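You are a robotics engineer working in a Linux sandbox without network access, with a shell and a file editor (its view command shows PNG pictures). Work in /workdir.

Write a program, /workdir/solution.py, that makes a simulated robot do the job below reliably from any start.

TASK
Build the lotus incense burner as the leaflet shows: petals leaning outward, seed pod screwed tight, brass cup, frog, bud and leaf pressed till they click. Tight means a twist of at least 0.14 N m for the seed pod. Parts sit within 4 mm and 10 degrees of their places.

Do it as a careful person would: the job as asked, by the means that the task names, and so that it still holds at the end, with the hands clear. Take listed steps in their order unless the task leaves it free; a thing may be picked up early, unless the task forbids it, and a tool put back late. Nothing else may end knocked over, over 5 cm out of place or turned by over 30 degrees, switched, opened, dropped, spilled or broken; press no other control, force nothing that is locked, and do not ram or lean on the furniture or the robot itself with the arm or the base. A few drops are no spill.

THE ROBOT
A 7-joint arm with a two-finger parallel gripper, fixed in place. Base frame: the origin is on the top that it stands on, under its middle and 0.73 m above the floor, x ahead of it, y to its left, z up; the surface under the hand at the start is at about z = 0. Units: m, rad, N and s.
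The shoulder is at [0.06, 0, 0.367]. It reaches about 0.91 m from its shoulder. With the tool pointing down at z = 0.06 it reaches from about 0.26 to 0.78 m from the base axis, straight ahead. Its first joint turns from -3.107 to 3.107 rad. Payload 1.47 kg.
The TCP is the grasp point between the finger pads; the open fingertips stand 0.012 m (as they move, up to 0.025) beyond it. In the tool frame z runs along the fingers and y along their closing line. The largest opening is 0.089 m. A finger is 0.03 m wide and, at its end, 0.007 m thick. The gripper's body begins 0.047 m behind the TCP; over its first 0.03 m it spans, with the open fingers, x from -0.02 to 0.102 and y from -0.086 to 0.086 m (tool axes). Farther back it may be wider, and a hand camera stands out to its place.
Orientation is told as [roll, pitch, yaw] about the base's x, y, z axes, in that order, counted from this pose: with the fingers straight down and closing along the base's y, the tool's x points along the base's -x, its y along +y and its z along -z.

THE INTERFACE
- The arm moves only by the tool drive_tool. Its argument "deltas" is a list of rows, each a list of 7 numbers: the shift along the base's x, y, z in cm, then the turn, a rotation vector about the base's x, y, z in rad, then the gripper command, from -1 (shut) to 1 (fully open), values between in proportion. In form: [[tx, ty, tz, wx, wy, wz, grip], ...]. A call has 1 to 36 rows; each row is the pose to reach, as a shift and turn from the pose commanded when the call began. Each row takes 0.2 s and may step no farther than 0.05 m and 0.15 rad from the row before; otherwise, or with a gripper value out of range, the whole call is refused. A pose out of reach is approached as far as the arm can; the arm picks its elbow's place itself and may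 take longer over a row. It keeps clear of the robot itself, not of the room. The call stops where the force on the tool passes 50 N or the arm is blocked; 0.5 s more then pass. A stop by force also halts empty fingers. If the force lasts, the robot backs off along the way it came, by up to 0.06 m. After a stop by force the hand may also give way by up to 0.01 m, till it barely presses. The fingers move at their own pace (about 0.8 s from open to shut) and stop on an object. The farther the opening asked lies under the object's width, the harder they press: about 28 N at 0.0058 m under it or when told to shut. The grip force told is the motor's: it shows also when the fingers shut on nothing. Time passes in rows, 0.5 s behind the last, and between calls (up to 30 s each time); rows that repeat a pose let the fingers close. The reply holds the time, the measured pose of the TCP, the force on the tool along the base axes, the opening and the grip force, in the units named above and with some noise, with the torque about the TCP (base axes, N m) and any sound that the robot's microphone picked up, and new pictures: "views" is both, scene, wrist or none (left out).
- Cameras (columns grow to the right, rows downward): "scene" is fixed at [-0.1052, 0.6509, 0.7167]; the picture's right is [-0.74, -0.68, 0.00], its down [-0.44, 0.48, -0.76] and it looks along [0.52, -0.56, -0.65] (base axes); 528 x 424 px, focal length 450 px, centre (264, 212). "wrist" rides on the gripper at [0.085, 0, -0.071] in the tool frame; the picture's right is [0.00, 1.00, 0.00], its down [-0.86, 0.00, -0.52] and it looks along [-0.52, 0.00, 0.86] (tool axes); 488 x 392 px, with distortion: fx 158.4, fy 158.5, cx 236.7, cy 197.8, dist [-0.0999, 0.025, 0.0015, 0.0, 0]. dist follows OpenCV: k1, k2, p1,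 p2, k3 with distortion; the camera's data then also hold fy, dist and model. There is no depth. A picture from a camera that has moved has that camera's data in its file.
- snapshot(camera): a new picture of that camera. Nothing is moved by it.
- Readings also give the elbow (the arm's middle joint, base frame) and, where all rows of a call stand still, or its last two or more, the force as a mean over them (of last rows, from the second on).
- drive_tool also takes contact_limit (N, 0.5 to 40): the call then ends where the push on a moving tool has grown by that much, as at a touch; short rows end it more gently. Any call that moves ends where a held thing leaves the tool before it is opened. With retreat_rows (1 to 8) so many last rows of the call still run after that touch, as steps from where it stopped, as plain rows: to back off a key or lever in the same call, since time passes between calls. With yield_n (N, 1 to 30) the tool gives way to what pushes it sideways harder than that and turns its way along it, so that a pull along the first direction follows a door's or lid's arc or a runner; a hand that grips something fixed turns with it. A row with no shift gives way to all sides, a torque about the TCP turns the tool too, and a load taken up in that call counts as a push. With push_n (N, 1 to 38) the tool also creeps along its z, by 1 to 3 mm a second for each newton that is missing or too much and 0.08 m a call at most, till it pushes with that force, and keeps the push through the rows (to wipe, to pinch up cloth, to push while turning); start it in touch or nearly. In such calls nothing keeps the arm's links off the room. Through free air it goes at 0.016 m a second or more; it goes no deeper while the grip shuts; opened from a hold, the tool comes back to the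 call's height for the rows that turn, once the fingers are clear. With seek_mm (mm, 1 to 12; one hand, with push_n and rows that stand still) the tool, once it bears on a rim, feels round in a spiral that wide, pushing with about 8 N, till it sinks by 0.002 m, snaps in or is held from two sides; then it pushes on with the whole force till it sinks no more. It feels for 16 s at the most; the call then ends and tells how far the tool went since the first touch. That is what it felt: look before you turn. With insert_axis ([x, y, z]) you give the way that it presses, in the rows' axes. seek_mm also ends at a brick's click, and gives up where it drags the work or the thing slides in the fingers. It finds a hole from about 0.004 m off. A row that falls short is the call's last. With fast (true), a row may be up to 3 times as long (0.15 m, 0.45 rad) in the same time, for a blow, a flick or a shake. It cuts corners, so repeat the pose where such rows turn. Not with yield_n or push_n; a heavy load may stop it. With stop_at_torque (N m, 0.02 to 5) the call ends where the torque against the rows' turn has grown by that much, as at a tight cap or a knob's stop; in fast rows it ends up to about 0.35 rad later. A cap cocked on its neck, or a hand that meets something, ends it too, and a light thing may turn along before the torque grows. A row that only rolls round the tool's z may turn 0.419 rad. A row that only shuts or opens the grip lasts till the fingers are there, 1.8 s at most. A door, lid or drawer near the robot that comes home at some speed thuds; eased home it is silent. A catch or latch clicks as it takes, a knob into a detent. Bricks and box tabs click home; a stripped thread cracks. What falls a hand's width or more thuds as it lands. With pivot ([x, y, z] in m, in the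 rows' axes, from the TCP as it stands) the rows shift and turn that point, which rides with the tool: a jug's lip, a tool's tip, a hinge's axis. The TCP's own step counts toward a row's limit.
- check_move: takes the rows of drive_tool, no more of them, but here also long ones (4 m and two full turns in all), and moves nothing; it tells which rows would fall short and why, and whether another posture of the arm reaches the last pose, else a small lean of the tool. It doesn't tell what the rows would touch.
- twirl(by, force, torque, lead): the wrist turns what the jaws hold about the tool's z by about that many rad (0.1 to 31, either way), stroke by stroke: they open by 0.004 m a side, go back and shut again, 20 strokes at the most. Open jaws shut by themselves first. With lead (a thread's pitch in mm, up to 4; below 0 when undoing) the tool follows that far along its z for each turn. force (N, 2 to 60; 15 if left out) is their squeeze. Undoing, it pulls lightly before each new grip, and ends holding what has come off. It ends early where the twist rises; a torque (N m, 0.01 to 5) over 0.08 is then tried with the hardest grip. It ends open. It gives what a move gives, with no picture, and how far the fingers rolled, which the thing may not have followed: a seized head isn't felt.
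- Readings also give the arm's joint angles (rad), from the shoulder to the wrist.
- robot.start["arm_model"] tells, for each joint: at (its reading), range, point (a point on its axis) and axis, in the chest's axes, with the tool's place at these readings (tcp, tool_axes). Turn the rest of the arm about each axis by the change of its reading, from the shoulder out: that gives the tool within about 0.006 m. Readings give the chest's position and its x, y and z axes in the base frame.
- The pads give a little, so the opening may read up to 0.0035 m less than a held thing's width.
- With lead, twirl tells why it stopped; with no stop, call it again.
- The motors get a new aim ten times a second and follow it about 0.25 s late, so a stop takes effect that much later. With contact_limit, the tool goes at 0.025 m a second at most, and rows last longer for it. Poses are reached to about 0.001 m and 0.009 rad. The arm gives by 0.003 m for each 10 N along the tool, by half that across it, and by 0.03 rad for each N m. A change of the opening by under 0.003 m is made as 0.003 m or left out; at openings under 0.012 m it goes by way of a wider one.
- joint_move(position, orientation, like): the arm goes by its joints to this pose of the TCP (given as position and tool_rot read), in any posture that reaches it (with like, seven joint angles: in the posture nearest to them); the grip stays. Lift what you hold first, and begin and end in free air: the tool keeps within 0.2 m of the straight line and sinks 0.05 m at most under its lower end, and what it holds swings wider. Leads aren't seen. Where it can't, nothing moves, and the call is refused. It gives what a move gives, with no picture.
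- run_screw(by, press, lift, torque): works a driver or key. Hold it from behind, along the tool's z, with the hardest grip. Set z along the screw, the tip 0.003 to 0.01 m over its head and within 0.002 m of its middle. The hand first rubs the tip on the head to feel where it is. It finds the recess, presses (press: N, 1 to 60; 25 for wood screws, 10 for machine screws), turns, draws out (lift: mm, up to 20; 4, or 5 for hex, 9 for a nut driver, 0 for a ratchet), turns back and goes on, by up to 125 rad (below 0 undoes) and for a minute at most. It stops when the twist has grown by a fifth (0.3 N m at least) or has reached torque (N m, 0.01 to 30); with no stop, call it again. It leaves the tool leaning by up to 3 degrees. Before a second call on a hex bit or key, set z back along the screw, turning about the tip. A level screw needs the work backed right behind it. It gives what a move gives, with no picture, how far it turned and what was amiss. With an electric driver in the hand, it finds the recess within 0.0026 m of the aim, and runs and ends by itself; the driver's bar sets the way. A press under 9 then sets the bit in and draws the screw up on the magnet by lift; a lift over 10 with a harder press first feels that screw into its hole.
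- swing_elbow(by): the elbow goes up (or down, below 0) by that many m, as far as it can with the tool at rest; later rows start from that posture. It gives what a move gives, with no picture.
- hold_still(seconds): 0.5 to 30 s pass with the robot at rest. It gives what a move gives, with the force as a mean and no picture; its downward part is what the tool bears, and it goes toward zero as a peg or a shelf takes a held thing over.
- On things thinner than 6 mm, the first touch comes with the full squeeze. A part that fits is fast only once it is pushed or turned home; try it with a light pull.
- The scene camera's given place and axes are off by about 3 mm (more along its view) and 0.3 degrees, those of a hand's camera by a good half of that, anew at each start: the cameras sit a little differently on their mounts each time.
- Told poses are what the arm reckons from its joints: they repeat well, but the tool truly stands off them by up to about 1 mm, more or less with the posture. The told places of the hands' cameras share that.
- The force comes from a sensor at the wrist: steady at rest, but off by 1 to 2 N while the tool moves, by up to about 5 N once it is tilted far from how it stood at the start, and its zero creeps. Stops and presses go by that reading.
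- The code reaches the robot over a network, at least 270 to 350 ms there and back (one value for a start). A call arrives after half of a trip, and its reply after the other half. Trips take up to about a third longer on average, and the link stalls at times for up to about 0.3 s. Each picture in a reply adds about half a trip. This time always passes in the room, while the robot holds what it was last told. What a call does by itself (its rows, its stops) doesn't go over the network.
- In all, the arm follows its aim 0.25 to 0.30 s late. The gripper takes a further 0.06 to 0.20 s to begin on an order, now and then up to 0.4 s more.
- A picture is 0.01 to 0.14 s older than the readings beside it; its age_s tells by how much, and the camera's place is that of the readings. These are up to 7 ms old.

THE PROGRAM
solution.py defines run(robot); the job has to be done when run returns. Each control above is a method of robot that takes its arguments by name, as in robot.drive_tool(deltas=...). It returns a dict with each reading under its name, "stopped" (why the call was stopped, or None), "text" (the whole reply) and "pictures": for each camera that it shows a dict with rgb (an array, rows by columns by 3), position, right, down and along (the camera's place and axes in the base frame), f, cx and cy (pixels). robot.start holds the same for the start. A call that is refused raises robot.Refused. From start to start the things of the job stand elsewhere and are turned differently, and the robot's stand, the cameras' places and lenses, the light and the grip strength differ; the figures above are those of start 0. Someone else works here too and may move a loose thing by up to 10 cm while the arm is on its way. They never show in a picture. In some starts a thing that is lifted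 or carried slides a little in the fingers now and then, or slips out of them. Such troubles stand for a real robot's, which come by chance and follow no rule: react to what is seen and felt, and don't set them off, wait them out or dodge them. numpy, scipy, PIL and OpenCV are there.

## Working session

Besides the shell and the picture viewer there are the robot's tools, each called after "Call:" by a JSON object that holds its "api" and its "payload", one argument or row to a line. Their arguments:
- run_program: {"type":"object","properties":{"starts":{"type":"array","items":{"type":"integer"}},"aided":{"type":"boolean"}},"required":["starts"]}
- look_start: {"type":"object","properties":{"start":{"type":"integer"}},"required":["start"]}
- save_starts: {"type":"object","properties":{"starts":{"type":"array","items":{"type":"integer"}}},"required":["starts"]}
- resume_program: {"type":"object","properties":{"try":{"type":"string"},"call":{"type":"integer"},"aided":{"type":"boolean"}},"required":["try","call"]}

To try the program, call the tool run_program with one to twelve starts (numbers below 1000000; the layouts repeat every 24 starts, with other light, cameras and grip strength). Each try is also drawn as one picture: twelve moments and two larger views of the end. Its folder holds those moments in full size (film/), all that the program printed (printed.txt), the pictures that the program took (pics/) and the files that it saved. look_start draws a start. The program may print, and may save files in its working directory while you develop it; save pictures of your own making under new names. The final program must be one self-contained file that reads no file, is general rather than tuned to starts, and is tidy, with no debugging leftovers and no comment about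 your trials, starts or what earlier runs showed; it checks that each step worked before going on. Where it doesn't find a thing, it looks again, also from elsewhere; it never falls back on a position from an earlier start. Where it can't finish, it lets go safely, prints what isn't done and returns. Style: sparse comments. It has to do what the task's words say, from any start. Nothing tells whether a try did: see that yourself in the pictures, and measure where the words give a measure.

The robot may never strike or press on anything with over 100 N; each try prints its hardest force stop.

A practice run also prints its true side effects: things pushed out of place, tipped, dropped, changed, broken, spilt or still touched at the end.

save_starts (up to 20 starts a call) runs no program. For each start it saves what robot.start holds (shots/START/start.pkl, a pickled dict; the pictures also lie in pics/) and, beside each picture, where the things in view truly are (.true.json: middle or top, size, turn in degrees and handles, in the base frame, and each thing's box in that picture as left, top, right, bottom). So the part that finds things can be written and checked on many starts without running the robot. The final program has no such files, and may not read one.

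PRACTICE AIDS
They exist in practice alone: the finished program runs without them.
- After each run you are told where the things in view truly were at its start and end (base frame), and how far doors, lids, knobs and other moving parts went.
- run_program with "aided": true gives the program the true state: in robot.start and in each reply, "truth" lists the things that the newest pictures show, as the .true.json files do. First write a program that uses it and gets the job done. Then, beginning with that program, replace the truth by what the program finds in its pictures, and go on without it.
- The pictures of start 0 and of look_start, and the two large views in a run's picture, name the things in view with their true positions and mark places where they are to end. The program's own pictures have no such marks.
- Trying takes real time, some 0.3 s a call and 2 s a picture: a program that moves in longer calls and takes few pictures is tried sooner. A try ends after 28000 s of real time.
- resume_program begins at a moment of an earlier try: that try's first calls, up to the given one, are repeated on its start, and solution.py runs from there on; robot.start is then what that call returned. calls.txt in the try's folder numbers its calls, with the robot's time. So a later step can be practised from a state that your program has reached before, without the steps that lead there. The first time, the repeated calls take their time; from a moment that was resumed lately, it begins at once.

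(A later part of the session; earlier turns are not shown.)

```bash
cd /workdir && cat src/70_plan.py
```

```text
# ---------------------------------------------------------------- choosing grips

def lead_in(T):
    """The poses by way of which the hand comes to T: raised, then drawn back."""
    back = T @ shift(0, 0, -0.04)
    return shift(0.045 * UP) @ back, back


def squared_up(kind, T, across=None):
    """A round part's pose, spun so that its y lies level, or along that line."""
    if not kind.round or (across is None and abs(T[2, 2]) > 0.97):
        return T
    return T @ yawed(heading(T[:3, :3].T @ (np.cross(UP, T[:3, 2]) if across is None else across)) - np.pi / 2)


class Grips:
    """All ways to hold a kind of part: turns of the hand about the hold, each with a choice of spots on the pads."""

    def __init__(self, kind, hold, width):
        self.kind, self.hold, self.width = kind, hold, width
        by_tab = hold[2] < 0
        spins = np.arange(0, 360, 20) * DEG if kind.spins else np.array([0.0])
        leans = (np.arange(0, 181, 7.5) if kind.spins else np.arange(-120, 121, 6) + 180 * by_tab) * DEG
        spin, self.lean, side = lattice(spins, leans, (0, np.pi)).T
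        self.turns = shift(self.hold) @ yawed(spin) @ pitched(self.lean) @ yawed(side) @ frame(TOOL_DOWN, (0, 0, 0))
        self.spins = len(spins) if kind.round else 1
        across, depth = lattice((0, 8, -8) if kind.spins else (0, 4, -4, 7, -7, 10, -10, 11, -11),
                                (2.5, 3.2, 4, 5, 6, 8, 11, 14)).T
        self.offsets = np.c_[across * MM, 0 * across, depth * MM - fingertip(self.width)]
        self.cost = 0.012 * np.maximum(9 - depth, 0) ** 2 + 0.003 * np.abs(across)
        self.cost += (0.15 if kind.spins else 0.05) * np.maximum(np.abs(across) - 6, 0)
        self.turn_cost = 0.3 * np.abs(self.lean - np.pi * by_tab)
        if not kind.spins and not by_tab:
            eye = unit(put(self.turns, [CAMERA[:3, 3] - (0, 0, 0.015)])[:, 0] - kind.hold)
            self.turn_cost += np.exp(-(np.arccos(eye @ unit(kind.shape.meshes[0][-1, 0])) / (22 * DEG)) ** 2)
        self.wide = min(self.width + 9 * MM, WIDEST)
        self.taking, self.leaving = HandField(self.width, self.wide), HandField(self.width, self.width + 3 * MM)
        points, opened = kind.shape.points, HandField(self.wide, self.wide)
        side = np.abs(points[:, 1]) if not kind.spins else norm(points[:, :2], axis=1)
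        wider = points[side > width / 2 + 1.5 * MM]
        own = [np.minimum(opened.room(put(inv(T), points), self.offsets), self.taking.room(put(inv(T), wider), self.offsets))
               for T in self.turns[:2 * len(leans)]]
        self.fits = np.tile(np.array(own) > 2.5 * MM, (len(spins), 1))

    def only(self, in_tool):
        """The one grip in which a part is held."""
        one = copy(self)
        one.turns = yawed(np.arange(self.spins) * 20 * DEG) @ inv(squared_up(self.kind, in_tool, np.eye(3)[1]))
        one.lean = np.maximum(np.pi - tilt_of(one.turns) - 10 * DEG, 0)
        one.offsets, one.cost, one.turn_cost = np.zeros((1, 3)), np.zeros(1), np.zeros(self.spins)
        one.fits = np.ones((self.spins, 1), bool)
        return one

    def within(self, lean):
        return (np.abs(self.lean) <= lean + 1e-6)[:len(self.turns) // self.spins, None]

    def costs(self, T, space, near, field, allowed):
        """For the part at T the cost of each allowed grip, infinite where it can't be had, and the arm's postures."""
        poses, allowed = T @ self.turns, allowed & self.fits
        costs, postures = np.full(self.fits.shape, np.inf), np.zeros((len(poses), 7))
        i = np.flatnonzero(allowed.any(1) & (poses[:, 2, 2] < -0.2))
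        if len(i):
            room, floor = space.hand_room(poses[i], self.offsets, field)
            free = allowed[i] & (room > 0.9 * MM) & (floor > -0.5 * MM)
            cost = 150 * np.maximum(6 * MM - room, 0) + 700 * np.maximum(2 * MM - room, 0)
            costs[i] = np.where(free, cost + 100 * np.maximum(3 * MM - floor, 0), np.inf)
            i = i[free.any(1)]
        if len(i):
            poses = poses[i] @ pose(at=self.offsets[(costs[i] + self.cost).argmin(1)])
            postures[i], cost = space.approaches(poses, lead_in(poses)[0], near)
            cost += self.turn_cost[i] / 2 + 1.2 * space.hides(put(T, self.hold), poses)
            costs[i] += cost[:, None]
        return costs, postures


class Options:
    """The grips that can be had on a part at one pose; a round part's spin is left free."""

    def __init__(self, grips, T, space, near, field, allowed=True):
        self.grips, self.T = grips, squared_up(grips.kind, T)
        allowed = np.broadcast_to(allowed, (len(grips.turns) // grips.spins, len(grips.offsets)))
        costs, self.postures = grips.costs(self.T, space, near, field, np.tile(allowed, (grips.spins, 1)))
        costs = costs.reshape(-1, *allowed.shape)
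        self.costs, self.turn = costs.min(0), costs.argmin(0) * len(allowed) + np.arange(len(allowed))[:, None]
        self.open = np.isfinite(self.costs)

    def reach(self, grip):
        """The tool's pose in that grip, and the arm's posture on the way there."""
        turn = self.turn[grip]
        return self.T @ self.grips.turns[turn] @ shift(self.grips.offsets[grip[1]]), self.postures[turn]


class Plan:
    """A grip that takes a part to a site, from where it is or else from the hand."""

    def __init__(self, take, leave, site, extra):
        costs = leave.costs + leave.grips.cost + (take.costs if take else 0)
        grip = np.unravel_index(costs.argmin(), costs.shape)
        self.cost, self.site, self.grips = costs.min() + extra, site, leave.grips
        self.take, self.leave = take and take.reach(grip), leave.reach(grip)


def cheapest(plans):
    return min(plans, key=lambda plan: plan.cost)


class Planner:
    """Finds the next move of a part toward the dish: straight there, into a rack for a new grip, or to a free spot."""

    def __init__(self, clutter, step, part, near):
        self.world, self.space, self.step, self.part, self.near = clutter.world, clutter.space(part), step, part, near
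        self.kind, self.grips = part.kind, step.grips[0]
        self.ends = self.endings(self.grips)
        self.stands = None

    def taking(self, grips, T, allowed=True):
        return Options(grips, T, self.space, self.near, grips.taking, allowed)

    def leaving(self, grips, T, allowed=True):
        return Options(grips, T, self.space, self.near, grips.leaving, allowed)

    def endings(self, grips):
        return [self.leaving(grips, site.T, grips.within(self.step.lean)) for site in self.step.sites]

    def direct(self, take, ends):
        """The best move into the dish, where the hardest seats come first."""
        return cheapest(Plan(take, end, site, -1.3 * min(best.costs.min(), 5))
                        for end, best, site in zip(ends, self.ends, self.step.sites))

    def is_free(self, T):
        points = put(T, thinned(self.kind.shape.points, 5 * MM))
        points = points[points[:, 2] > self.world.ground(points) + 8 * MM]
        return self.space.others.query(points)[0].min() > 7 * MM

    def holders(self):
        """The free slots or holes of the racks that take the part, each with the cost of going on from there."""
        if self.stands is None:
            seats = {(PINK_PETAL, PINK_RACK): PINK_SLOTS, (WHITE_PETAL, WHITE_RACK): WHITE_SLOTS}
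            sites = [Site(rack, seat @ yawed(turn), TAB) for rack in self.world.racks
                     for seat in seats.get((self.kind, rack.shape), []) for turn in (0, np.pi)]
            sites += [Site(rack, shift(np.multiply((*hole, 3), MM)), 17 * MM) for rack in self.world.racks
                      for shape, hole in ((PINK_RACK, PINK_HOLE), (WHITE_RACK, WHITE_HOLE))
                      if rack.shape is shape and self.kind in (BUD, LEAF)]
            others = [put(T, shape.points) for shape, T in self.world.covers(self.part)]
            ending, self.stands = np.any([end.open for end in self.ends], 0), []
            for site in sites:
                if self.is_free(site.T) and all(norm((p - site.T[:3, 3]) * LEVEL, axis=1).min() > 0.011 for p in others):
                    onward = self.direct(self.taking(self.grips, site.T, ending), self.ends).cost + 1.5
                    if np.isfinite(onward):
                        self.stands.append((site, self.leaving(self.grips, site.T), onward))
        return self.stands

    def short_way(self, take):
        """The best move to the dish or a rack."""
        return cheapest([self.direct(take, self.ends)]
                        + [Plan(take, stand, site, onward) for site, stand, onward in self.holders()])

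    def room(self, places, above):
        """The level distance of the places from all that rises over that height."""
        things = np.vstack([self.space.rough, self.space.fine])
        return cKDTree(things[(things[:, 2] > above) & (things[:, 2] < 0.12)] * LEVEL).query(places * LEVEL)[0]

    def spots(self, count):
        """Roomy flat places between the things of the job."""
        world, size = self.world, self.kind.shape.size
        side = np.arange(-0.5, 0.5, 0.015)
        places = lattice(side, side, [0]) + world.dish.T[:3, 3] * LEVEL
        places = places[(world.outside(places) < -0.02) & (norm(places - world.dish.T[:3, 3], axis=1) > 0.14)]
        places[:, 2] = world.ground(places)
        ring = places[:, None] + polar(np.arange(12) * np.pi / 6, size + 0.012)
        places = places[(world.ground(ring) == places[:, 2:]).all(1) & world.in_reach(places)]
        room = np.where(places[:, 2] > 0, self.room(places, RACK_TOP + MM), self.room(places, 2 * MM))
        merit = np.minimum(room, 0.1) - 0.3 * np.abs(norm(places - world.chain.foot, axis=1) - 0.42)
        chosen = []
        for i in np.argsort(-merit):
            if room[i] > size + 0.01 and all(norm(places[i] - other) > 0.07 for other in chosen):
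                chosen.append(places[i])
        return chosen[:count]

    def restings(self, grips, take):
        """Plans that set the part down elsewhere; a petal may also be left to tip over onto its back."""
        kind, found = self.kind, []
        ways = [[(tilt, tilt)] for tilt in kind.lies]
        if not kind.spins:
            ways[0] += [(tilt * DEG, kind.lies[0]) for tilt in (40, 95, 20, 110, 8, 120, 130)]
        for spot in self.spots(4) if take is None or take.open.any() else []:
            for way in ways:
                for turn in np.arange(0, 1 if kind.round and abs(np.sin(way[0][0])) < 0.1 else 360, 40) * DEG:
                    at = shift(spot) @ yawed(turn)
                    for left, rest in way:
                        site = Site(None, at @ kind.resting(left, 1.5 * MM), 0)
                        plan = Plan(take, self.leaving(grips, site.T, take.open if take else True), site, left != rest)
                        if np.isfinite(plan.cost):
                            again = [self.taking(other, at @ kind.resting(rest)) for other in self.step.grips]
                            longer = min(options.costs.min() for options in again) + 12 + 4 * abs(rest)
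                            plan.cost += 2 + min(self.short_way(again[0]).cost, longer)
                            found.append(plan)
                            break
            if any(plan.cost < 9 for plan in found):
                break
        return found

    def plan(self):
        """The best next move for the part from where it is."""
        take = self.taking(self.grips, self.part.T)
        best = self.direct(take, self.ends)
        if best.cost > 2 and take.open.any():
            best = self.short_way(take)
        for grips in self.step.grips:
            if best.cost > 7:
                best = cheapest([best, *self.restings(grips, self.taking(grips, self.part.T))])
        return best if np.isfinite(best.cost) else None

    def replan(self, grips, in_tool):
        """The best next move for the part as it is held."""
        grips = grips.only(in_tool)
        best = self.direct(None, self.endings(grips))
        if best.cost > 1:
            best = cheapest([best] + [Plan(None, self.leaving(grips, site.T), site, onward)
                                      for site, _, onward in self.holders()])
        if best.cost > 7:
            best = cheapest([best, *self.restings(grips, None)])
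        return best if np.isfinite(best.cost) else None

    def drag(self):
        """How the shut fingers can draw a hemmed-in part into the open: tool pose, posture and shift."""
        world, heart, foot = self.world, self.part.heart, self.world.chain.foot
        points = put(self.part.T, thinned(self.kind.shape.points, 4 * MM))
        floor = world.ground(points).min()
        touch = heart * LEVEL + points[norm((points - heart) * LEVEL, axis=1) < 0.012, 2].max() * UP
        shifts = polar(np.arange(0, 360, 15)[:, None] * DEG, np.arange(0, 0.056, 0.005))
        room = self.room(points + shifts[..., None, :], floor + 6 * MM).min(-1)
        merit = np.minimum(room, 0.03) - 0.1 * np.abs(norm(heart + shifts - foot, axis=-1) - 0.42)
        merit -= np.maximum(world.outside(heart + shifts), 0)
        merit[np.logical_or.accumulate(room < np.minimum(room[:, :1] - MM, 4 * MM), axis=1)] = -1
        shifts, merit = shifts[:, 3:].reshape(-1, 3), merit[:, 3:].ravel()
        field = HandField(0, 0)
        turns = (yawed(np.arange(0, 360, 20) * DEG)[:, None] @ pitched(np.array([0, 20, -20]) * DEG)).reshape(-1, 4, 4)
        poses = shift(touch) @ turns @ frame(TOOL_DOWN, (0, 0, 0)) @ shift(0, 0, -fingertip(0))
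        postures, costs = self.space.approaches(poses, lead_in(poses)[0], self.near)
        for pull in shifts[np.argsort(-merit)[:(merit > -1).sum():4]][:6]:
            free = [self.space.hand_room(shift(share * pull) @ poses, np.zeros((1, 3)), field)[0][:, 0] > 3 * MM
                    for share in (0, 0.5, 1)]
            cost = np.where(np.all(free, 0), costs + 2 * tilt_of(turns), np.inf)
            if np.isfinite(cost.min()):
                return poses[cost.argmin()], postures[cost.argmin()], pull
        return None
```

```bash
cd /workdir && cat src/80_skills.py src/90_run.py
```

```text
# ---------------------------------------------------------------- handling

class Held:
    """A part in the fingers, with its pose as the camera and as the tool have it."""

    def __init__(self, part, grips):
        self.part, self.grips = part, grips
        self.in_camera = self.in_tool = self.support = None


class Worker:
    def __init__(self, robot):
        self.robot, self.hand = robot, Hand(robot)
        self.scout = Scout(self.hand)
        self.world, self.held = self.scout.world, None

    def confirm(self, part, hold, views):
        """Checks in the last of the views that the part is still there; tells how far its hold has shifted."""
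        before, doubt = part.T, spread(part.T, 1.5 * MM, 1 * MM, 0.04, 0.06)
        seen = self.world.refine(part.kind, before, doubt, views[-1:], (4, 3, 2), part)
        if seen.merit < 0.45 and seen.support < 0.5:
            raise Setback(f'the {part.kind.name} has moved')
        part.T = self.world.refine(part.kind, before, doubt, views, (3, 2, 1.5), part).T
        return shift(put(part.T, hold) - put(before, hold))

    def go(self, goal, speed, limit=5.0, **options):
        """A move on which nothing is to be touched."""
        reply = self.hand.move(goal, speed, contact_limit=limit, **options)
        self.check_grip()
        if gap(self.hand.at, goal)[0] > 3 * MM:
            raise Setback('the hand met something' if reply['stopped'] else 'the arm fell short')
        return reply

    def has_slipped(self):
        return self.held and self.hand.width < max(self.held.grips.width - 9 * MM, 4 * MM)

    def check_grip(self):
        if self.has_slipped():
            raise Setback(f'the {self.held.part.kind.name} slipped out')

    def approach(self, part, hold, views, T, posture, opening):
        """Takes the hand to just before T, watching the part on the way; returns T as the part then lies."""
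        hand, scout = self.hand, self.scout
        raised, back = lead_in(T)
        hand.travel(raised, posture, scout.clutter.space())
        if not hand.can_move(back, T):
            raise Setback('the grip is out of reach')
        hand.grip(opening)
        views.append(scout.picture())
        T = self.confirm(part, hold, views) @ T
        views.append(scout.picture(self.go(lead_in(T)[1], 0.025, views='wrist')))
        return self.confirm(part, hold, views) @ T

    def pick(self, part, plan, views):
        hand, scout, grips = self.hand, self.scout, plan.grips
        self.come_down(self.approach(part, grips.hold, views, *plan.take, grips.wide), grips)
        views.append(scout.picture())
        self.confirm(part, grips.hold, views)
        held = Held(part, grips)
        held.in_camera, held.in_tool = inv(views[-1].T) @ part.T, inv(hand.at) @ part.T
        hand.grip(max(grips.width - 12 * MM, 0))
        if abs(hand.width - grips.width + 0.7 * MM) > 3 * MM:
            self.let_go(grips.wide - hand.width)
            raise Setback(f'the fingers did not close on the {part.kind.name}')
        self.held, hand.load = held, put(held.in_tool, thinned(part.kind.shape.hull, 12 * MM))
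        self.go(shift(0.022 * (part.T[:3, 2] if tilt_of(part.T) < 0.15 else UP)) @ hand.aim, 0.025, 15)
        self.see_held(scout.picture(hand.move(shift(0.04 * UP) @ hand.aim, 0.05, views='wrist')))

    def come_down(self, T, grips):
        """Goes to the grip; fingertips that have to get near the ground feel for it first."""
        hand = self.hand
        corners = put(T, grips.taking.corners)
        floor = (corners[:, 2] - self.world.ground(corners)).min()
        self.go(shift(max(3.5 * MM - floor, 0) * UP) @ T, 0.02, 3)
        if floor < 2.5 * MM:
            stopped = hand.move(shift(-(floor + 4 * MM) * UP) @ T, 0.004, contact_limit=2)['stopped']
            growth = (fingertip(grips.width) - fingertip(hand.width)) * -T[2, 2]
            hand.move(shift((max(floor, 0.2 * MM) + growth) * UP) @ hand.at if stopped else T)

    def drag(self, part, views, T, posture, pull):
        """Draws a lying part along the top under the shut fingertips."""
        hand = self.hand
        T = self.approach(part, part.kind.heart, views, T, posture, 0)
        self.go(shift(6 * MM * UP) @ T, 0.02, 3)
        if hand.move(shift(-0.012 * UP) @ T, 0.005, contact_limit=3)['stopped']:
            hand.drive(hand.line(shift(pull) @ hand.aim, 0.02), push_n=4, contact_limit=8)
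            part.T, hand.aim = shift((hand.at - T)[:3, 3] * LEVEL) @ part.T, hand.at
        hand.move(lead_in(hand.aim)[0], 0.05)

    def see_held(self, view):
        """Measures the held part, which may have slid or swung between the pads."""
        self.check_grip()
        held, part, hand = self.held, self.held.part, self.hand

        def measure(T, sizes, reaches):
            axes = np.kron(np.eye(2), T[:3, :3].T @ hand.at[:3, :3])
            axes[:3] += np.cross(held.grips.hold, np.eye(3)).T @ axes[3:]
            return self.world.refine(part.kind, T, axes @ np.diag(np.square(sizes)) @ axes.T, [view], reaches, part)

        T, fresh = view.T @ held.in_camera, held.support is None
        loose = np.array([1 * MM, 1.5 * MM, 1 * MM, 0.05, 0.06, 0.05])
        seen = measure(T, loose, (5, 3, 2, 1.5)) if fresh else measure(T, loose * (0.5, 0.2, 0.5, 0.2, 0.5, 0.2), (3, 2, 1.5))
        if seen.support < (0.6 if fresh else 0.85 * held.support):
            hold, axes = put(T, held.grips.hold), hand.at[:3, :3]
            slides = lattice((0, -5 * MM, 5 * MM), [0], (0, -4 * MM, 4 * MM, 8 * MM)) @ axes.T
            tries = [measure(shift(slide) @ about(hold, swing * axes[:, 1]) @ T, 2 * loose, (6, 4, 3, 2))
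                     for slide in slides for swing in (0, -0.3, 0.3)]
            best = max(tries, key=lambda other: other.support - 10 * norm(put(other.T, held.grips.hold) - hold))
            if best.support > max(seen.support + 0.12, 0.5):
                seen, fresh = best, True
        part.T, held.in_tool = seen.T, inv(hand.at) @ seen.T
        hand.load = put(held.in_tool, thinned(part.kind.shape.hull, 12 * MM))
        if fresh or gap(seen.T, T)[1] > 2.5 * DEG:
            held.in_camera, held.support = inv(view.T) @ seen.T, seen.support

    def observe(self, site, reply=None, wide=False):
        """Measures held part and fixture in one picture; tells how high the part is over its seat."""
        view = self.scout.picture(reply)
        self.see_held(view)
        if site.fixture and not self.scout.see_fixture(site.fixture, [view], wide) and wide:
            self.scout.find_again(site.fixture)
            raise Setback('the dish or rack is not where it was')
        return put(inv(site.T), self.held.part.T[:3, 3])[2]

    def steer(self, goal):
        """The tool pose that takes the held part to the goal; a round part keeps its spin."""
        part = self.held.part
        if part.kind.round:
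            goal = goal @ yawed(rotvec(inv(goal) @ part.T)[2])
        return goal @ inv(part.T) @ self.hand.aim

    def bring(self, site, tool, posture):
        """Carries the held part to just over the site."""
        hand, held = self.hand, self.held
        planned = put(inv(tool) @ site.T, [(0, 0, 0), held.grips.hold])
        hand.travel(shift(0.08 * UP) @ tool, posture, self.scout.clutter.space(held.part))
        self.observe(site, wide=True)
        if not hand.can_move(self.steer(site.T)):
            raise Setback('the place is out of reach')
        for height, speed in ((0.022, 0.025), (0.004, 0.02))[:2 if site.fixture else 1]:
            off = norm(put(held.in_tool, [(0, 0, 0), held.grips.hold]) - planned, axis=1)
            if site.fixture and (off > (9 * MM + 0.1 * norm(held.grips.hold), 5 * MM)).any():
                raise Setback(f'the {held.part.kind.name} slid in the fingers')
            self.observe(site, self.go(self.steer(shift((site.depth + height) * UP) @ site.T), speed, views='wrist'))

    def push(self, site, far, force):
        """Pushes the held part toward its seat, up to that force; tells how high it is then."""
        goal = shift(-(far + 0.45 * MM * force) * site.T[:3, 2]) @ self.hand.aim
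        return self.observe(site, self.hand.move(goal, 0.005, contact_limit=force, views='wrist'))

    def insert(self, site, is_home, forces):
        """Lowers the held part into the opening, trying round about where it meets the rim."""
        hand, axis = self.hand, site.T[:3, 2]
        across = unit(hand.at[:3, 1] * LEVEL)
        for attempt in range(14):
            x, y, _ = polar(2.4 * (attempt - 2), np.sqrt(max(attempt - 1, 0)) * MM)
            aside = 0.75 * x * np.cross(UP, across) + 0.5 * y * across
            hand.move(self.steer(shift(aside + (site.depth + 2.5 * MM) * axis) @ site.T), 0.02)
            height = self.push(site, site.depth + 3 * MM, 3)
            for force in forces:
                while not is_home(height) and height < site.depth - (0.9 if force < 10 else 2) * MM:
                    before, height = height, self.push(site, max(height, 0) + 1 * MM, force)
                    if height > before - 0.7 * MM:
                        break
            if is_home(height):
                return
            lift = shift(max(site.depth + 3 * MM - height, 2 * MM) * axis)
            self.observe(site, hand.move(lift @ hand.aim, 0.02, contact_limit=12, views='wrist'))
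        raise Setback(f'the {self.held.part.kind.name} does not go in')

    def sink(self, site):
        self.insert(site, lambda height: height < 1.3 * MM, (4, 6, 9))

    def press(self, site):
        clicks = self.hand.clicks
        self.insert(site, lambda _: self.hand.clicks > clicks, (6, 9, 18, 27, 34, 40))

    def screw(self, site):
        """Sets the pod on the stud, centres the fingers on it and turns it tight."""
        hand, grips = self.hand, self.held.grips
        self.insert(site, lambda height: height < 6 * MM, (4, 6))
        hold = put(self.held.part.T, grips.hold)[2]
        hand.grip(grips.wide)
        upright = yawed(heading(hand.at[:3, 1]) - np.pi / 2) @ frame(TOOL_DOWN, (0, 0, 0))
        hand.move(shift(site.T[:3, 3] * LEVEL + (hold + 0.012) * UP) @ upright, 0.01)
        for _ in range(5):
            reply = hand.call(self.robot.twirl, by=9, force=20, torque=TWIST, lead=2)
            hand.aim, hand.opening = hand.at, hand.width
            if 'torque asked for' in reply['text']:
                return
        raise Setback('the seed pod does not come tight')

    def let_go(self, spare):
        """Opens the fingers and draws back; returns the view from there."""
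        hand = self.hand
        self.held, hand.load = None, np.zeros((0, 3))
        hand.grip(min(max(hand.opening, hand.width + spare), WIDEST))
        hand.move(hand.aim @ shift(0, 0, -0.03), 0.025)
        return self.scout.picture(hand.move(shift(0.04 * UP) @ hand.aim @ shift(0, 0, -0.02), views='wrist'))

    def lay_down(self, goal):
        hand, held = self.hand, self.held
        hand.move(shift(6 * MM * UP) @ goal, 0.02, contact_limit=3)
        hand.move(shift(-4 * MM * UP) @ goal, 0.005, contact_limit=2.5)
        held.part.T = hand.at @ held.in_tool
        return self.let_go(8 * MM)


# ---------------------------------------------------------------- the job

TWIST = 0.19
# Kind, seats in the dish, depth of the fit, greatest lean of the hand in degrees, and what makes it fast.
STEPS = ((POD, [shift(0, 0, 41 * MM)], 14 * MM, 0, Worker.screw),
         (CUP, [shift(0, 0, 76.5 * MM)], 6.3 * MM, 25, Worker.press),
         (PINK_PETAL, PINK_SEATS, TAB, 70, Worker.sink),
         (WHITE_PETAL, WHITE_SEATS, TAB, 70, Worker.sink),
         (FROG, [shift(np.multiply((*PEG, 10.5), MM)) @ yawed(np.pi)], 9.5 * MM, 33, Worker.press),
         (BUD, [shift(np.multiply((*PINK_SOCKET, 12), MM))], 13 * MM, 33, Worker.press),
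         (LEAF, [shift(np.multiply((*GREEN_SOCKET, 12), MM))], 13 * MM, 33, Worker.press),
         (CONE, [shift(0, 0, 86 * MM)], 9.5 * MM, 33, Worker.sink))


class Step:
    """One step of the leaflet; sites are the seats that are still empty."""

    def __init__(self, dish, kind, seats, depth, lean, finish):
        self.kind, self.lean, self.finish = kind, lean * DEG, finish
        self.sites = [Site(dish, seat, depth) for seat in seats]
        self.grips = [Grips(kind, *hold) for hold in kind.holds]


class Job(Worker):
    def take(self, step):
        """Picks up the handiest part for the step, or frees it for that; returns the plan for it."""
        world, scout = self.world, self.scout
        if not world.loose(step.kind):
            scout.search_for(step.kind)
        part = min(world.loose(step.kind), key=lambda p: (p.troubles, p.merit < 0.6, tilt_of(p.T) > 0.2, -p.merit))
        part.troubles += 1
        views = scout.inspect(part)
        planner = Planner(scout.clutter, step, part, self.hand.q)
        plan = planner.plan()
        if plan is None or plan.cost > 9:
            if any(other.troubles < part.troubles for other in world.loose(step.kind)):
                return None
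            drag = (plan is None or plan.cost > 20) and tilt_of(part.T) > 0.2 and planner.drag()
            if drag:
                self.tool = drag[0]
                return self.drag(part, views, *drag)
        if plan is None:
            raise Setback(f'no grip on the {part.kind.name}')
        self.tool = plan.take[0]
        self.pick(part, plan, views)
        return plan

    def advance(self, step):
        """Takes one part one move on toward the dish."""
        world, scout, self.tool = self.world, self.scout, None
        if self.held:
            self.see_held(scout.picture())
            plan = Planner(scout.clutter, step, self.held.part, self.hand.q).replan(self.held.grips, self.held.in_tool)
            if plan is None:
                return self.put_aside(step)
        else:
            plan = self.take(step)
            if plan is None:
                return
        part, site, self.tool = self.held.part, plan.site, plan.leave[0]
        self.bring(site, *plan.leave)
        if site.fixture is None:
            self.lay_down(self.steer(site.T))
            return self.find_fallen(part)
        final = site.fixture is world.dish
        (step.finish if final else Worker.sink)(self, site)
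        part.site, part.T, part.troubles = site, site.T, part.troubles - 1
        view = self.let_go((4.5 if final else 8) * MM)
        if final:
            if step.finish is Worker.sink and not scout.is_seated(part, [view]):
                if not scout.is_seated(part, scout.look_round(part.heart + 0.03 * UP, scout.clutter.space())):
                    part.site = None
                    raise Setback(f'the {part.kind.name} does not sit right')
            step.sites.remove(site)

    def find_fallen(self, part):
        self.world.parts.remove(part)
        self.scout.search_for(part.kind, part.heart)

    def put_aside(self, step):
        """Sets the held part down on a free spot, whichever way up it is."""
        hand, held, scout = self.hand, self.held, self.scout
        space = scout.clutter.space(held.part)
        spots = Planner(scout.clutter, step, held.part, hand.q).spots(3)
        T = (shift(spots)[..., None, :, :] @ yawed(np.arange(0, 360, 30) * DEG)).reshape(-1, 4, 4) @ frame(TOOL_DOWN, (0, 0, 0))
        T = shift((max(hand.load[:, 2].max(), fingertip(hand.width)) + 0.08) * UP) @ T
        q, cost = space.postures(T, hand.q)
        hand.travel(T[cost.argmin()], q[cost.argmin()], space)
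        self.lay_down(shift(-0.08 * UP) @ hand.aim)
        self.find_fallen(held.part)

    def recover(self):
        """Gets the hand clear, and looks for a part that has slipped out."""
        hand, held = self.hand, self.held
        hand.aim = hand.at
        if self.has_slipped():
            held.part.T, self.held, hand.load = hand.at @ held.in_tool, None, np.zeros((0, 3))
            hand.move(shift(0.05 * UP) @ hand.aim @ shift(0, 0, -0.02), 0.04)
            return self.find_fallen(held.part)
        self.world.snags += [] if self.tool is None else [self.tool]
        if hand.at[2, 3] < 0.2:
            hand.move(hand.aim @ shift(0, 0, 0 if held else -0.03), 0.03)
            hand.move(shift(0.06 * UP) @ hand.aim, 0.03)

    def build(self):
        self.scout.survey()
        for row in STEPS:
            step = Step(self.world.dish, *row)
            for _ in range(10 + 6 * len(step.sites)):
                try:
                    self.advance(step)
                except Setback as setback:
                    print(f'{step.kind.name}: {setback}')
                    self.recover()
                if not step.sites:
                    break
            else:
                raise Setback(f'the {step.kind.name} and the steps after it')


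def run(robot):
    try:
        Job(robot).build()
    except Setback as setback:
        print(f'Not done: {setback}.')
```

```bash
cd /workdir && cat dev/trace.py dev/dbg.py dev/env.py dev/obs.py dev/pics.py
```

```text
def _trace():
    import traceback,resource
    n=[0]; LOG=open('log.txt','w'); OBS={}
    def log(*a): print(*a,file=LOG,flush=True)
    globals()['log']=log
    def wrap(cls,name,after=None,before=None,say=False):
        f=getattr(cls,name)
        def g(self,*a,**k):
            if before: before(self,*a,**k)
            try: r=f(self,*a,**k)
            except Setback as e:
                if say: log(f'! #{n[0]-1} c{calls[0]}',name,e)
                raise
            if after: after(self,r,*a,**k)
            return r
        setattr(cls,name,g)
    pic0=Scout.picture; calls=[0]
    def pic(self,reply=None):
        reply=reply or self.hand.drive([self.hand.aim],views='wrist'); v=pic0(self,reply); v.n=n[0]; W=self.world
        keep(reply,f'{n[0]:03d}',light=self.lens.light,corr=self.lens.correction); n[0]+=1; return v
    Scout.picture=pic
    def state(S,tag):
        W=S.world; pickle.dump(dict(light=S.lens.light,corr=S.lens.correction,dish=W.dish.T,racks=[(r.shape is PINK_RACK,r.T) for r in W.racks],leaflet=W.leaflet,wall=W.wall,q=S.hand.q,snags=W.snags,
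            parts=[(p.kind.name,p.T,W.is_built_in(p) and p.site.seat) for p in W.parts],clutter=S.clutter.points.astype('f2')),open(f'{tag}.state','wb'))
    def I(v,k=1000): return ','.join(f'{x*k:.0f}' for x in v)
    def F(v,k=1000): return ','.join(f'{x*k:.1f}' for x in v)
    def desc(T): return f'{I(T[:3,3])} t{tilt_of(T)/DEG:.0f} y{heading(T[:3,0])/DEG:.0f}'
    wrap(Scout,'survey',lambda S,r:(keep(S.hand.robot.start,'start'),state(S,'survey'),log('survey',S.hand.reply['t'],len(S.world.racks),' '.join(p.kind.name[:2]+f'{p.merit*100:.0f}/{tilt_of(p.T)/DEG:.0f}' for p in S.world.parts))))
    wrap(Scout,'inspect',lambda S,r,p:(state(S,f'{n[0]:03d}'),log(f'#{n[0]} c{calls[0]} t{S.hand.reply["t"]:.0f} {p.kind.name} {desc(p.T)} m{p.merit:.2f} v{len(r)}')))
    wrap(Scout,'update',lambda S,r,p,v:r or log(f'! #{n[0]-1} forgot {p.kind.name} {desc(p.T)}'))
    wrap(Scout,'search_for',lambda S,r,k,near=None:log(f'  found #{n[0]-1}',desc(S.world.parts[-1].T),f'm{S.world.parts[-1].merit:.2f}'),say=True)
    def planned(P,r,*a):
        if r is None: log('! no plan',f'{time.process_time()-P.t0:.0f}s'); return
        L=inv(r.site.T)@r.leave[0]
        log(f'  {"re"*bool(a)}plan {r.cost:.1f}','dish' if r.site.fixture is P.world.dish else 'rack' if r.site.fixture else 'spot',desc(r.site.T),'lean',r.take and f'{180-tilt_of(r.take[0])/DEG:.0f}',f'{180-tilt_of(r.leave[0])/DEG:.0f} pad',I(put(inv(L),r.grips.hold)),'tab'*int(r.grips.hold[2]<0),'out' if L[0,0]>0 else 'in',f'{time.process_time()-P.t0:.0f}s')
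    for nm in('plan','replan'): wrap(Planner,nm,planned,lambda P,*a:setattr(P,'t0',time.process_time()))
    wrap(Planner,'drag',lambda P,r:log('! drag',r and I(r[2])))
    wrap(Worker,'confirm',lambda K,r,p,h,v:log(f'  confirm #{v[-1].n}',F(r[:3,3])) if norm(r[:3,3])>.001 else 0)
    wrap(Worker,'pick',lambda K,r,p,pl,v:log(f'  held #{n[0]-1} w{K.hand.width*1000:.1f} s{K.held.support:.2f}',F(put(K.held.in_tool,pl.grips.hold)),I(rotvec(K.held.in_tool@inv(K.was)),1/DEG)),lambda K,p,pl,v:setattr(K,'was',inv(pl.take[0])@p.T))
    def observed(K,r,site,*a,**k):
        p=K.held.part; R=inv(site.T)@p.T; low=(0,0,0) if p.kind.spins else (0,0,-TAB)
        OBS[n[0]-1]=(p.kind.name,p.T,site.T); pickle.dump(OBS,open('obs.pkl','wb'))
        log(f'   #{n[0]-1} h{r*1000:.1f}',F(put(R,low)[:2]),'r',F(rotvec(R)[:2 if p.kind.round else 3],1/DEG),f's{K.ss*100:.0f} f{K.fs*100:.0f} F',I(K.hand.force,1),f'L{K.lim}' if K.hand.reply['stopped'] else '')
    wrap(Worker,'observe',observed); wrap(Worker,'push',before=lambda K,s,f,force:setattr(Worker,'lim',force))
    fit0=fit; last=[0]
    def fit1(shape,*a,**k):
        r=fit0(shape,*a,**k); last[0]=r
        if shape in(HUB,PINK_RACK,WHITE_RACK): Worker.fs=r[2]
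        else: Worker.ss=r[2]
        return r
    globals()['fit']=fit1; Worker.fs=Worker.ss=Worker.lim=0
    def seated(S,r,p,v):
        R=inv(p.site.T)@last[0][0]; log(f'{" " if r else "!"} seated #{n[0]-1} {r} s{last[0][2]:.2f}',F(put(R,p.kind.hold)-p.kind.hold),'r',F(rotvec(R),1/DEG))
    wrap(Scout,'is_seated',seated)
    def noted(H,r,reply):
        calls[0]+=1
        x=[l[:130] for l in extra(reply) if l and not l.startswith(('stopped in row','mean force','picture','wrist','scene','pics','age','strokes'))]
        if x and H.__dict__.get('aim') is not None: log('    ',*x)
    wrap(Hand,'note',noted); wrap(Hand,'can_move',lambda *a:calls.__setitem__(0,calls[0]+1))
    for nm in('advance','recover'): wrap(Job,nm,say=True)
    b0=Job.build
    def build(J):
        try: b0(J); log('DONE')
        except Setback: raise
        except Exception: log('! '+traceback.format_exc()); print(traceback.format_exc()[-300:])
        finally: log('end',J.hand.reply['t'],f'cpu {time.process_time():.0f} mem {resource.getrusage(0).ru_maxrss//1024}'); J.scout.clutter and state(J.scout,'end')
    Job.build=build
    globals()['print']=lambda *a,**k:__import__('builtins').print(*a,**k) if k or not ': ' in str(a[0]) or 'Not' in str(a[0]) or 'Error' in str(a[0]) else None
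_trace()
import pickle, time
np.set_printoptions(precision=2, suppress=True, linewidth=170)
def extra(r): return [l[:230] for l in r['text'].split('\n') if not l.startswith(('t:','position','tool_rot','contact_f','torque','grip_w','grasp_f','joint','elbow','chest','truth'))]
def brief(tag,r): print(tag,'p',r['position'],'F',r['contact_force'],'T',r['torque'],'w',r['grip_width'],extra(r))
def keep(r,name,**kw):
    d={k:v for k,v in r.items() if k not in('text','pictures')}; d.update(kw)
    d['pictures']={c:{**p,'rgb':cv2.imencode('.png',p['rgb'])[1]} for c,p in r['pictures'].items()}
    pickle.dump(d,open(name+'.rec','wb'))
def load(f):
    d=pickle.load(open(f,'rb'))
    for p in d['pictures'].values():
        if p['rgb'].ndim<3: p['rgb']=cv2.imdecode(p['rgb'],1)
    return d
KINDS={'small pink petal':PINK_PETAL,'large white petal':WHITE_PETAL,'seed pod':POD,'brass incense cup':CUP,'incense cone':CONE,'burner frog':FROG,'lotus bud':BUD,'lotus leaf':LEAF}
def overlay(v,sets,N=260,pad=8):
    allp=np.vstack([s[0] for s in sets]); lo=np.maximum(allp.min(0)-pad,0); hi=np.minimum(allp.max(0)+pad,v.rgb.shape[1::-1])
    c=(lo+hi)/2; half=max((hi-lo).max()/2,10); k=N/(2*half)
    M=np.array([[k,0,N/2-k*c[0]],[0,k,N/2-k*c[1]]])
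    im=cv2.warpAffine(np.clip(v.rgb*(125/v.lens.light),0,255).astype('u1'),M,(N,N),flags=cv2.INTER_CUBIC)
    for uv,col in sets:
        for p in uv@M[:,:2].T+M[:,2]: cv2.circle(im,tuple(int(round(x*16)) for x in np.clip(p,-1e4,1e4)),14,col,-1,cv2.LINE_AA,4)
    return im
def over(v,shape,T,N=260,text='',pad=8):
    P=shape.outline(v,T)[0]
    im=overlay(v,[(v.pixels(put(T,P if len(P) else shape.points[::9])),(255,0,0))],N,pad); cv2.putText(im,text,(2,12),0,.42,(255,255,0),1); return im
import glob,os,sys
os.chdir('/workdir')
exec(compile(''.join(open(f).read() for f in sorted(glob.glob('src/*.py')))+open('dev/dbg.py').read(),'src','exec'))
def grid(ims,c):
    ims=list(ims)
    while len(ims)%c: ims.append(np.zeros_like(ims[0]))
    return np.vstack([np.hstack(ims[i:i+c]) for i in range(0,len(ims),c)])
def show(ims,c,name='a'): cv2.imwrite(f'view/{name}.png',grid(ims,c)[:,:,::-1])
RUNS=sorted(glob.glob('runs/01[23]_start*'))
def dataset(d):
    lens=Lens(); recs=[load(f) for f in sorted(glob.glob(d+'/[0-9]*.rec'))]
    V=[View(r['pictures']['wrist'],lens,r['grip_width']) for r in recs]
    sv=[v for v,r in zip(V,recs) if 'target' not in r]; lens.light=table_colour(sv)
    near={}
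    for v,r in zip(V,recs):
        if 'target' in r: near.setdefault((r['target']['name'],tuple(r['target']['centre'])),(r['target'],[]))[1].append(v)
    return lens,sv,list(near.values()),pickle.load(open(d+'/truth.pkl','rb'))
def truth_poses(t):
    K=KINDS[t['name']]; c=np.array(t['centre']); S=K.shape
    if 'petal' in t['name']: Rs=[yawed(t['yaw']*DEG)@pitched(t['tilt']*DEG)] if t['tilt']<100 else [yawed((t['yaw']+a)*DEG)@pitched(-t['tilt']*DEG) for a in range(0,360,10)]
    elif K is FROG: Rs=[yawed((t['yaw']-90)*DEG)]
    else: Rs=[yawed(a*DEG)@pitched(t['tilt']*DEG) for a in (range(0,360,10) if t['tilt']>10 else [0])]
    return K,[shift(c)@R@shift(-S.centre) for R in Rs]
BYNAME={K.name:K for K in KINDS.values()}
def world_of(d):
    lens,sv,near,truth=dataset(d); C=Chain(load(d+'/start.rec')); W=World(C,lens); W.views=sv
    W.dish,W.racks,W.leaflet,W.wall,lens.correction,ps=pickle.load(open(d+'/world.pkl','rb'))
    lens.board=W.leaflet@pitched(28.5*DEG); W.parts=[Part(BYNAME[n],T,.8,.8) for n,T in ps]
    return W,near,truth
def heightmap(W,pts,k=500):
    im=np.zeros((int(.9*k),int(1.3*k),3),'u1'); F=inv(shift(W.dish[:3,3])@yawed(heading(W.wall[:3,0])))
    def px(p): q=put(F,p); return np.c_[(.65-q[:,1])*k,(.5-q[:,0])*k].astype(int)
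    pts=pts[np.argsort(pts[:,2])]
    cols=cv2.applyColorMap(np.clip(pts[:,2:]/.17*255,0,255).astype('u1'),cv2.COLORMAP_JET)[:,0,::-1]
    for p,c in zip(px(pts),cols): cv2.circle(im,tuple(map(int,p)),2,tuple(map(int,c)),-1)
    for sh,T in W.covers()+[(DISH,W.dish)]+[(RACK,T) for T in W.racks]+[(LEAFLET,W.leaflet)]:
        cv2.polylines(im,[cv2.convexHull(px(put(T,sh.hull)).astype('i4'))],True,(255,255,255))
    cv2.circle(im,tuple(map(int,px(W.chain.foot[None])[0])),33,(255,0,255))
    return im
def state(d,tag='survey'):
    s=pickle.load(open(f'{d}/{tag}.state','rb')); lens=Lens(); lens.light,lens.correction=s['light'],s['corr']
    W=World(Chain(load(d+'/start.rec')),lens); W.dish=Fixture(DISH,HUB,s['dish']); W.leaflet,W.wall=s['leaflet'],s['wall']; lens.board=W.leaflet@pitched(28.5*DEG)
    W.racks=[Fixture(*[PINK_RACK if p else WHITE_RACK]*2,T) for p,T in s['racks']]
    for n,T,seat in s['parts']:
        p=Part(BYNAME[n],T,.8,.8); W.parts.append(p)
        if seat is not False: p.site=Site(W.dish,seat,0)
    K=Clutter(W); K.points=s['clutter'].astype(float); W.q=s['q']
    return W,K
def view(d,n,lens):
    r=load(f'{d}/{int(n):03d}.rec'); v=View(r['pictures']['wrist'],lens,r['grip_width']); v.r=r
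    v.tool=frame(Rotation.from_euler('xyz',r['tool_rot']).as_matrix()@TOOL_DOWN,r['position']); return v
exec(open('dev/env.py').read())
# usage: obs.py RUN n.. : zoom on the held part with its fitted outline (raw beside it if RAW=1)
ims=[]
for a in sys.argv[1:]:
    if not a.isdigit(): d=glob.glob('runs/'+a.replace('/','_start'))[0]; O=pickle.load(open(d+'/obs.pkl','rb')); continue
    n=int(a); r=load(f'{d}/{n:03d}.rec'); L=Lens(); L.light,L.correction=r['light'],r['corr']; v=view(d,n,L)
    name,T,S=O[n]; sh=BYNAME[name].shape; P=sh.outline(v,T)[0][::2]
    im=overlay(v,[(v.pixels(put(T,P)),(255,0,0))],int(os.environ.get('N',240)),int(os.environ.get('PAD',22))); cv2.putText(im,a,(2,12),0,.45,(255,255,0),1); ims.append(im)
show(ims,min(len(ims),6))
exec(open('dev/env.py').read())
d=sys.argv[1]; ims=[]
for n in sys.argv[2:]:
    r=load(f'{d}/{int(n):03d}.rec'); im=np.clip(r['pictures']['wrist']['rgb']*(125/r['light']),0,255).astype('u1').copy(); cv2.putText(im,n,(2,12),0,.5,(255,255,0),1); ims.append(im[:330])
show(ims,3 if len(ims)!=4 else 2)
```

```bash
cd /workdir && ls runs | tail -8 && wc -l runs/018_start30/log.txt && awk '/^#19[0-9]|^#20[0-9]/{p=1} p' runs/018_start30/log.txt | head -70 | cut -c1-130
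```

```text
014_start30
015_start30
016_start30
017_start30
017_start31
018_start30
018_start31
018_start33
465 runs/018_start30/log.txt
#191 c437 t1028 pink petal 518,-9,26 t69 y-35 m0.87 v2
! no plan 0s
! drag -35,35,0
#195 c450 t1056 pink petal 506,1,26 t69 y-34 m0.88 v2
! no plan 0s
! drag -48,27,0
#199 c465 t1090 pink petal -142,-201,6 t69 y-62 m0.88 v2
! no plan 0s
#201 c470 t1102 pink petal 482,13,26 t69 y-30 m0.89 v2
  plan 3.8 rack 49,-307,20 t0 y137 lean 33 36 pad -10,-0,22  in 2s
  held #204 w33.6 s0.79 -9.9,0.4,21.8 1,-1,-1
   #205 h80.8 2.1,1.3 r 0.9,-1.9,-0.3 s82 f72 F -0,0,-0 
   #206 h34.6 0.6,-0.5 r -0.5,-1.0,0.3 s67 f57 F -0,0,-0 
   #207 h17.8 -0.9,0.3 r 0.4,0.1,-0.4 s36 f59 F 1,-2,1 
   #208 h11.9 -1.1,0.3 r -0.1,1.3,0.2 s68 f53 F 1,-1,1 L3
   #209 h12.0 -1.0,-0.1 r -0.3,1.1,0.2 s66 f54 F 0,-0,0 L4
   #210 h11.9 -1.0,0.5 r -0.3,1.3,0.1 s65 f53 F 0,-0,0 L6
   #211 h11.7 -1.1,0.3 r -0.2,1.2,0.1 s64 f52 F 0,-0,0 L9
   #212 h15.8 -0.6,0.0 r -0.2,1.4,0.1 s65 f54 F -0,0,-0 
   #213 h11.6 -0.6,0.2 r 0.2,-0.1,0.1 s60 f54 F 0,-0,0 L3
   #214 h11.7 -0.8,0.6 r 0.3,0.4,0.0 s62 f53 F 0,-0,0 L4
   #215 h11.7 -0.8,0.1 r 0.2,0.1,0.1 s59 f55 F 0,-0,-0 L6
   #216 h11.6 -0.6,0.1 r 0.1,-0.1,0.1 s60 f52 F -0,-0,0 L9
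   #217 h16.0 -0.1,0.5 r 0.2,0.5,0.0 s65 f55 F -0,-0,-0 
   #218 h11.5 -0.9,-0.3 r -0.0,-0.2,0.1 s62 f50 F -0,0,0 L3
   #219 h11.4 -0.9,-0.4 r -0.1,-0.3,0.1 s62 f52 F 0,0,0 L4
   #220 h11.4 -1.1,-0.4 r -0.0,-0.1,0.1 s64 f51 F 0,0,0 L6
   #221 h11.4 -1.1,-0.4 r -0.0,-0.2,0.1 s66 f53 F -0,0,0 L9
   #222 h15.8 -0.3,0.0 r 0.0,-0.5,0.0 s64 f57 F -0,0,-0 
   #223 h11.4 -0.2,0.4 r 0.2,0.4,0.1 s67 f54 F 0,-0,0 L3
   #224 h11.6 -0.4,0.7 r 0.2,0.7,0.0 s67 f52 F 0,-0,0 L4
   #225 h11.4 -0.4,0.5 r 0.2,0.6,0.1 s66 f53 F 0,-0,0 L6
   #226 h11.3 -0.3,0.5 r 0.1,0.6,0.2 s65 f54 F 0,0,0 L9
   #227 h16.3 0.4,0.2 r 0.2,0.9,0.0 s64 f57 F 0,-0,-0 
   #228 h11.4 -1.0,-0.7 r -0.1,1.2,0.0 s61 f52 F 0,-0,0 L3
   #229 h11.5 -1.0,-0.6 r 0.0,1.5,-0.0 s61 f52 F 0,0,0 L4
   #230 h11.4 -1.2,-0.7 r -0.0,1.2,-0.0 s60 f52 F 0,0,0 L6
   #231 h11.3 -1.1,-0.5 r 0.0,0.9,-0.0 s59 f52 F 0,-0,0 L9
   #232 h15.7 -0.4,-1.0 r 0.1,1.0,-0.1 s65 f55 F 0,0,-0 
   #233 h11.5 -1.5,1.1 r -0.3,0.3,-0.0 s70 f51 F -0,0,0 L3
   #234 h11.6 -1.7,1.0 r -0.2,0.4,-0.1 s69 f53 F -0,0,0 L4
   #235 h11.6 -1.8,1.0 r -0.4,0.4,0.1 s65 f51 F 0,0,0 L6
   #236 h11.5 -1.6,0.8 r -0.4,0.2,-0.1 s68 f52 F -0,1,0 L9
   #237 h16.0 -1.1,0.9 r -0.2,0.1,-0.1 s63 f54 F 0,0,-1 
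   #238 h12.2 0.8,0.3 r -0.1,0.4,-0.1 s67 f51 F 1,-1,0 L3
   #239 h16.0 1.6,-0.7 r -0.4,0.9,-0.0 s69 f55 F 0,-0,-0 
   #240 h11.3 -1.7,0.4 r 0.2,-0.7,0.1 s65 f51 F 0,0,0 L3
   #241 h11.4 -2.0,0.3 r 0.2,-0.7,0.1 s68 f53 F 0,0,0 L4
   #242 h11.3 -2.1,0.4 r 0.3,-0.7,0.1 s69 f53 F 0,0,0 L6
   #243 h11.0 -1.6,0.8 r 0.3,-1.0,-0.1 s66 f50 F 0,0,0 L9
   #244 h16.0 -1.6,0.4 r 0.3,-0.7,-0.2 s61 f56 F 0,0,-0 
   #245 h11.3 0.0,1.2 r -0.2,0.1,0.2 s69 f51 F 0,0,-0 L3
   #246 h11.3 -0.3,1.2 r -0.2,0.3,0.2 s66 f50 F 0,0,0 L4
   #247 h11.3 -0.3,1.2 r -0.1,0.2,0.2 s67 f52 F 0,0,0 L6
   #248 h11.2 -0.7,1.0 r -0.1,0.5,0.1 s67 f50 F 1,-0,-0 L9
   #249 h16.1 -0.0,1.1 r -0.1,1.4,0.2 s67 f57 F -0,0,-0 
   #250 h11.5 0.1,-1.2 r 0.0,0.0,0.0 s63 f51 F 0,0,0 L3
   #251 h11.5 0.1,-1.2 r 0.1,0.1,0.0 s64 f47 F 0,0,0 L4
   #252 h11.6 -0.2,-1.5 r -0.1,0.3,-0.0 s59 f48 F 0,1,0 L6
   #253 h11.6 -0.5,-1.7 r -0.2,0.8,-0.0 s60 f52 F 0,0,-0 L9
   #254 h15.9 0.8,-1.0 r 0.0,1.0,-0.1 s66 f54 F -0,0,-0 
   #255 h11.5 -2.7,-0.1 r 0.0,-0.5,-0.0 s70 f52 F -0,0,0 L3
   #256 h11.6 -3.0,-0.2 r -0.0,-0.3,0.1 s67 f51 F 0,0,0 L4
   #257 h11.5 -3.0,-0.1 r -0.0,-0.3,0.1 s66 f50 F 0,1,0 L6
   #258 h11.6 -3.3,0.1 r -0.0,-0.4,-0.0 s68 f51 F 0,0,0 L9
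   #259 h15.9 -3.0,0.1 r 0.1,-0.3,-0.2 s63 f54 F 0,0,-1 
   #260 h13.3 1.7,0.7 r 0.3,0.0,0.3 s62 f53 F 0,-0,-0 L3
   #261 h15.7 2.5,0.9 r 0.2,0.7,0.4 s65 f54 F 0,-0,0 
   #262 h11.4 -1.1,-2.0 r -0.2,-0.7,-0.1 s65 f52 F 0,0,0 L3
   #263 h11.5 -1.3,-2.1 r -0.3,-0.5,-0.1 s63 f52 F 0,0,0 L4
```

```bash
cd /workdir && export OMP_NUM_THREADS=1 OPENBLAS_NUM_THREADS=1 && python dev/pics.py runs/018_start30 205 208 268 290 300 365 && grep -n -E "^!|plan|held|^#" runs/018_start30/log.txt | sed -n 30,90p | cut -c1-130
```

```text
102:! #143 c331 advance the pink petal does not go in
103:  replan 6.3 spot 154,-358,29 t69 y0 lean None 1 pad -5,1,21  in 4s
107:#153 c354 t844 pink petal 152,-359,26 t68 y-5 m0.87 v2
108:  plan 3.6 rack 50,-307,21 t1 y134 lean 44 24 pad -11,-0,20  in 2s
109:  held #156 w34.0 s0.79 -11.4,1.2,20.0 -0,0,0
127:! #176 forgot pink petal 49,-307,20 t0 y137
128:! #176 c397 advance the pink petal is not where it was
129:#179 c403 t947 pink petal -142,-201,7 t69 y-61 m0.90 v2
130:! no plan 0s
131:! #180 forgot pink petal 124,-329,20 t2 y138
132:! #180 c407 advance the pink petal is not where it was
133:! #182 forgot pink petal 56,-272,7 t88 y-27
134:! #182 c413 advance the pink petal is not where it was
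135:! #184 forgot pink petal 126,-330,17 t51 y-41
136:! #184 c419 advance the pink petal is not where it was
137:#187 c426 t1002 pink petal -142,-201,6 t69 y-64 m0.89 v2
138:! no plan 0s
139:! #188 forgot pink petal 459,32,25 t68 y-38
140:! #188 c431 advance the pink petal is not where it was
141:#191 c437 t1028 pink petal 518,-9,26 t69 y-35 m0.87 v2
142:! no plan 0s
143:! drag -35,35,0
144:#195 c450 t1056 pink petal 506,1,26 t69 y-34 m0.88 v2
145:! no plan 0s
146:! drag -48,27,0
147:#199 c465 t1090 pink petal -142,-201,6 t69 y-62 m0.88 v2
148:! no plan 0s
149:#201 c470 t1102 pink petal 482,13,26 t69 y-30 m0.89 v2
150:  plan 3.8 rack 49,-307,20 t0 y137 lean 33 36 pad -10,-0,22  in 2s
151:  held #204 w33.6 s0.79 -9.9,0.4,21.8 1,-1,-1
216:! #268 c563 advance the pink petal does not go in
217:  replan 6.2 spot 54,-364,29 t69 y-160 lean None 18 pad -10,1,20  in 4s
221:#278 c585 t1328 pink petal 53,-364,26 t70 y-159 m0.84 v2
222:  plan 3.7 rack 3,-357,20 t0 y136 lean 64 6 pad -10,0,21  in 2s
223:  held #281 w34.0 s0.74 -9.6,0.6,20.1 -0,-1,-1
300:! #357 c691 advance the pink petal does not go in
301:  replan 3.1 rack 122,-330,19 t0 y136 lean None 9 pad -10,1,21  in 2s
362:! #418 c770 advance the pink petal does not go in
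363:  replan 3.5 rack 69,-372,20 t0 y-42 lean None 21 pad -9,1,22  in 2s
379:#438 c801 t1760 pink petal 70,-372,20 t2 y-42 m0.79 v2
380:  plan 1.0 dish 273,-168,41 t0 y130 lean 10 12 pad 11,0,21  in 0s
381:  held #441 w34.0 s0.77 10.6,0.8,19.9 1,3,1
409:#471 c852 t1870 pink petal -142,-201,5 t69 y-61 m0.88 v2
410:! no plan 0s
411:! drag None
412:! #470 c852 advance no grip on the pink petal
413:#473 c860 t1890 pink petal -142,-201,7 t69 y-65 m0.89 v2
414:! no plan 0s
415:! drag None
416:! #472 c860 advance no grip on the pink petal
417:#475 c867 t1904 pink petal -142,-201,7 t69 y-63 m0.90 v2
418:! no plan 0s
419:! drag None
420:! #474 c867 advance no grip on the pink petal
421:#477 c874 t1919 pink petal -142,-201,7 t69 y-66 m0.90 v2
422:! no plan 0s
423:! drag None
424:! #476 c874 advance no grip on the pink petal
425:#479 c881 t1934 pink petal -142,-201,7 t69 y-64 m0.89 v2
426:! no plan 0s
427:! drag None
```

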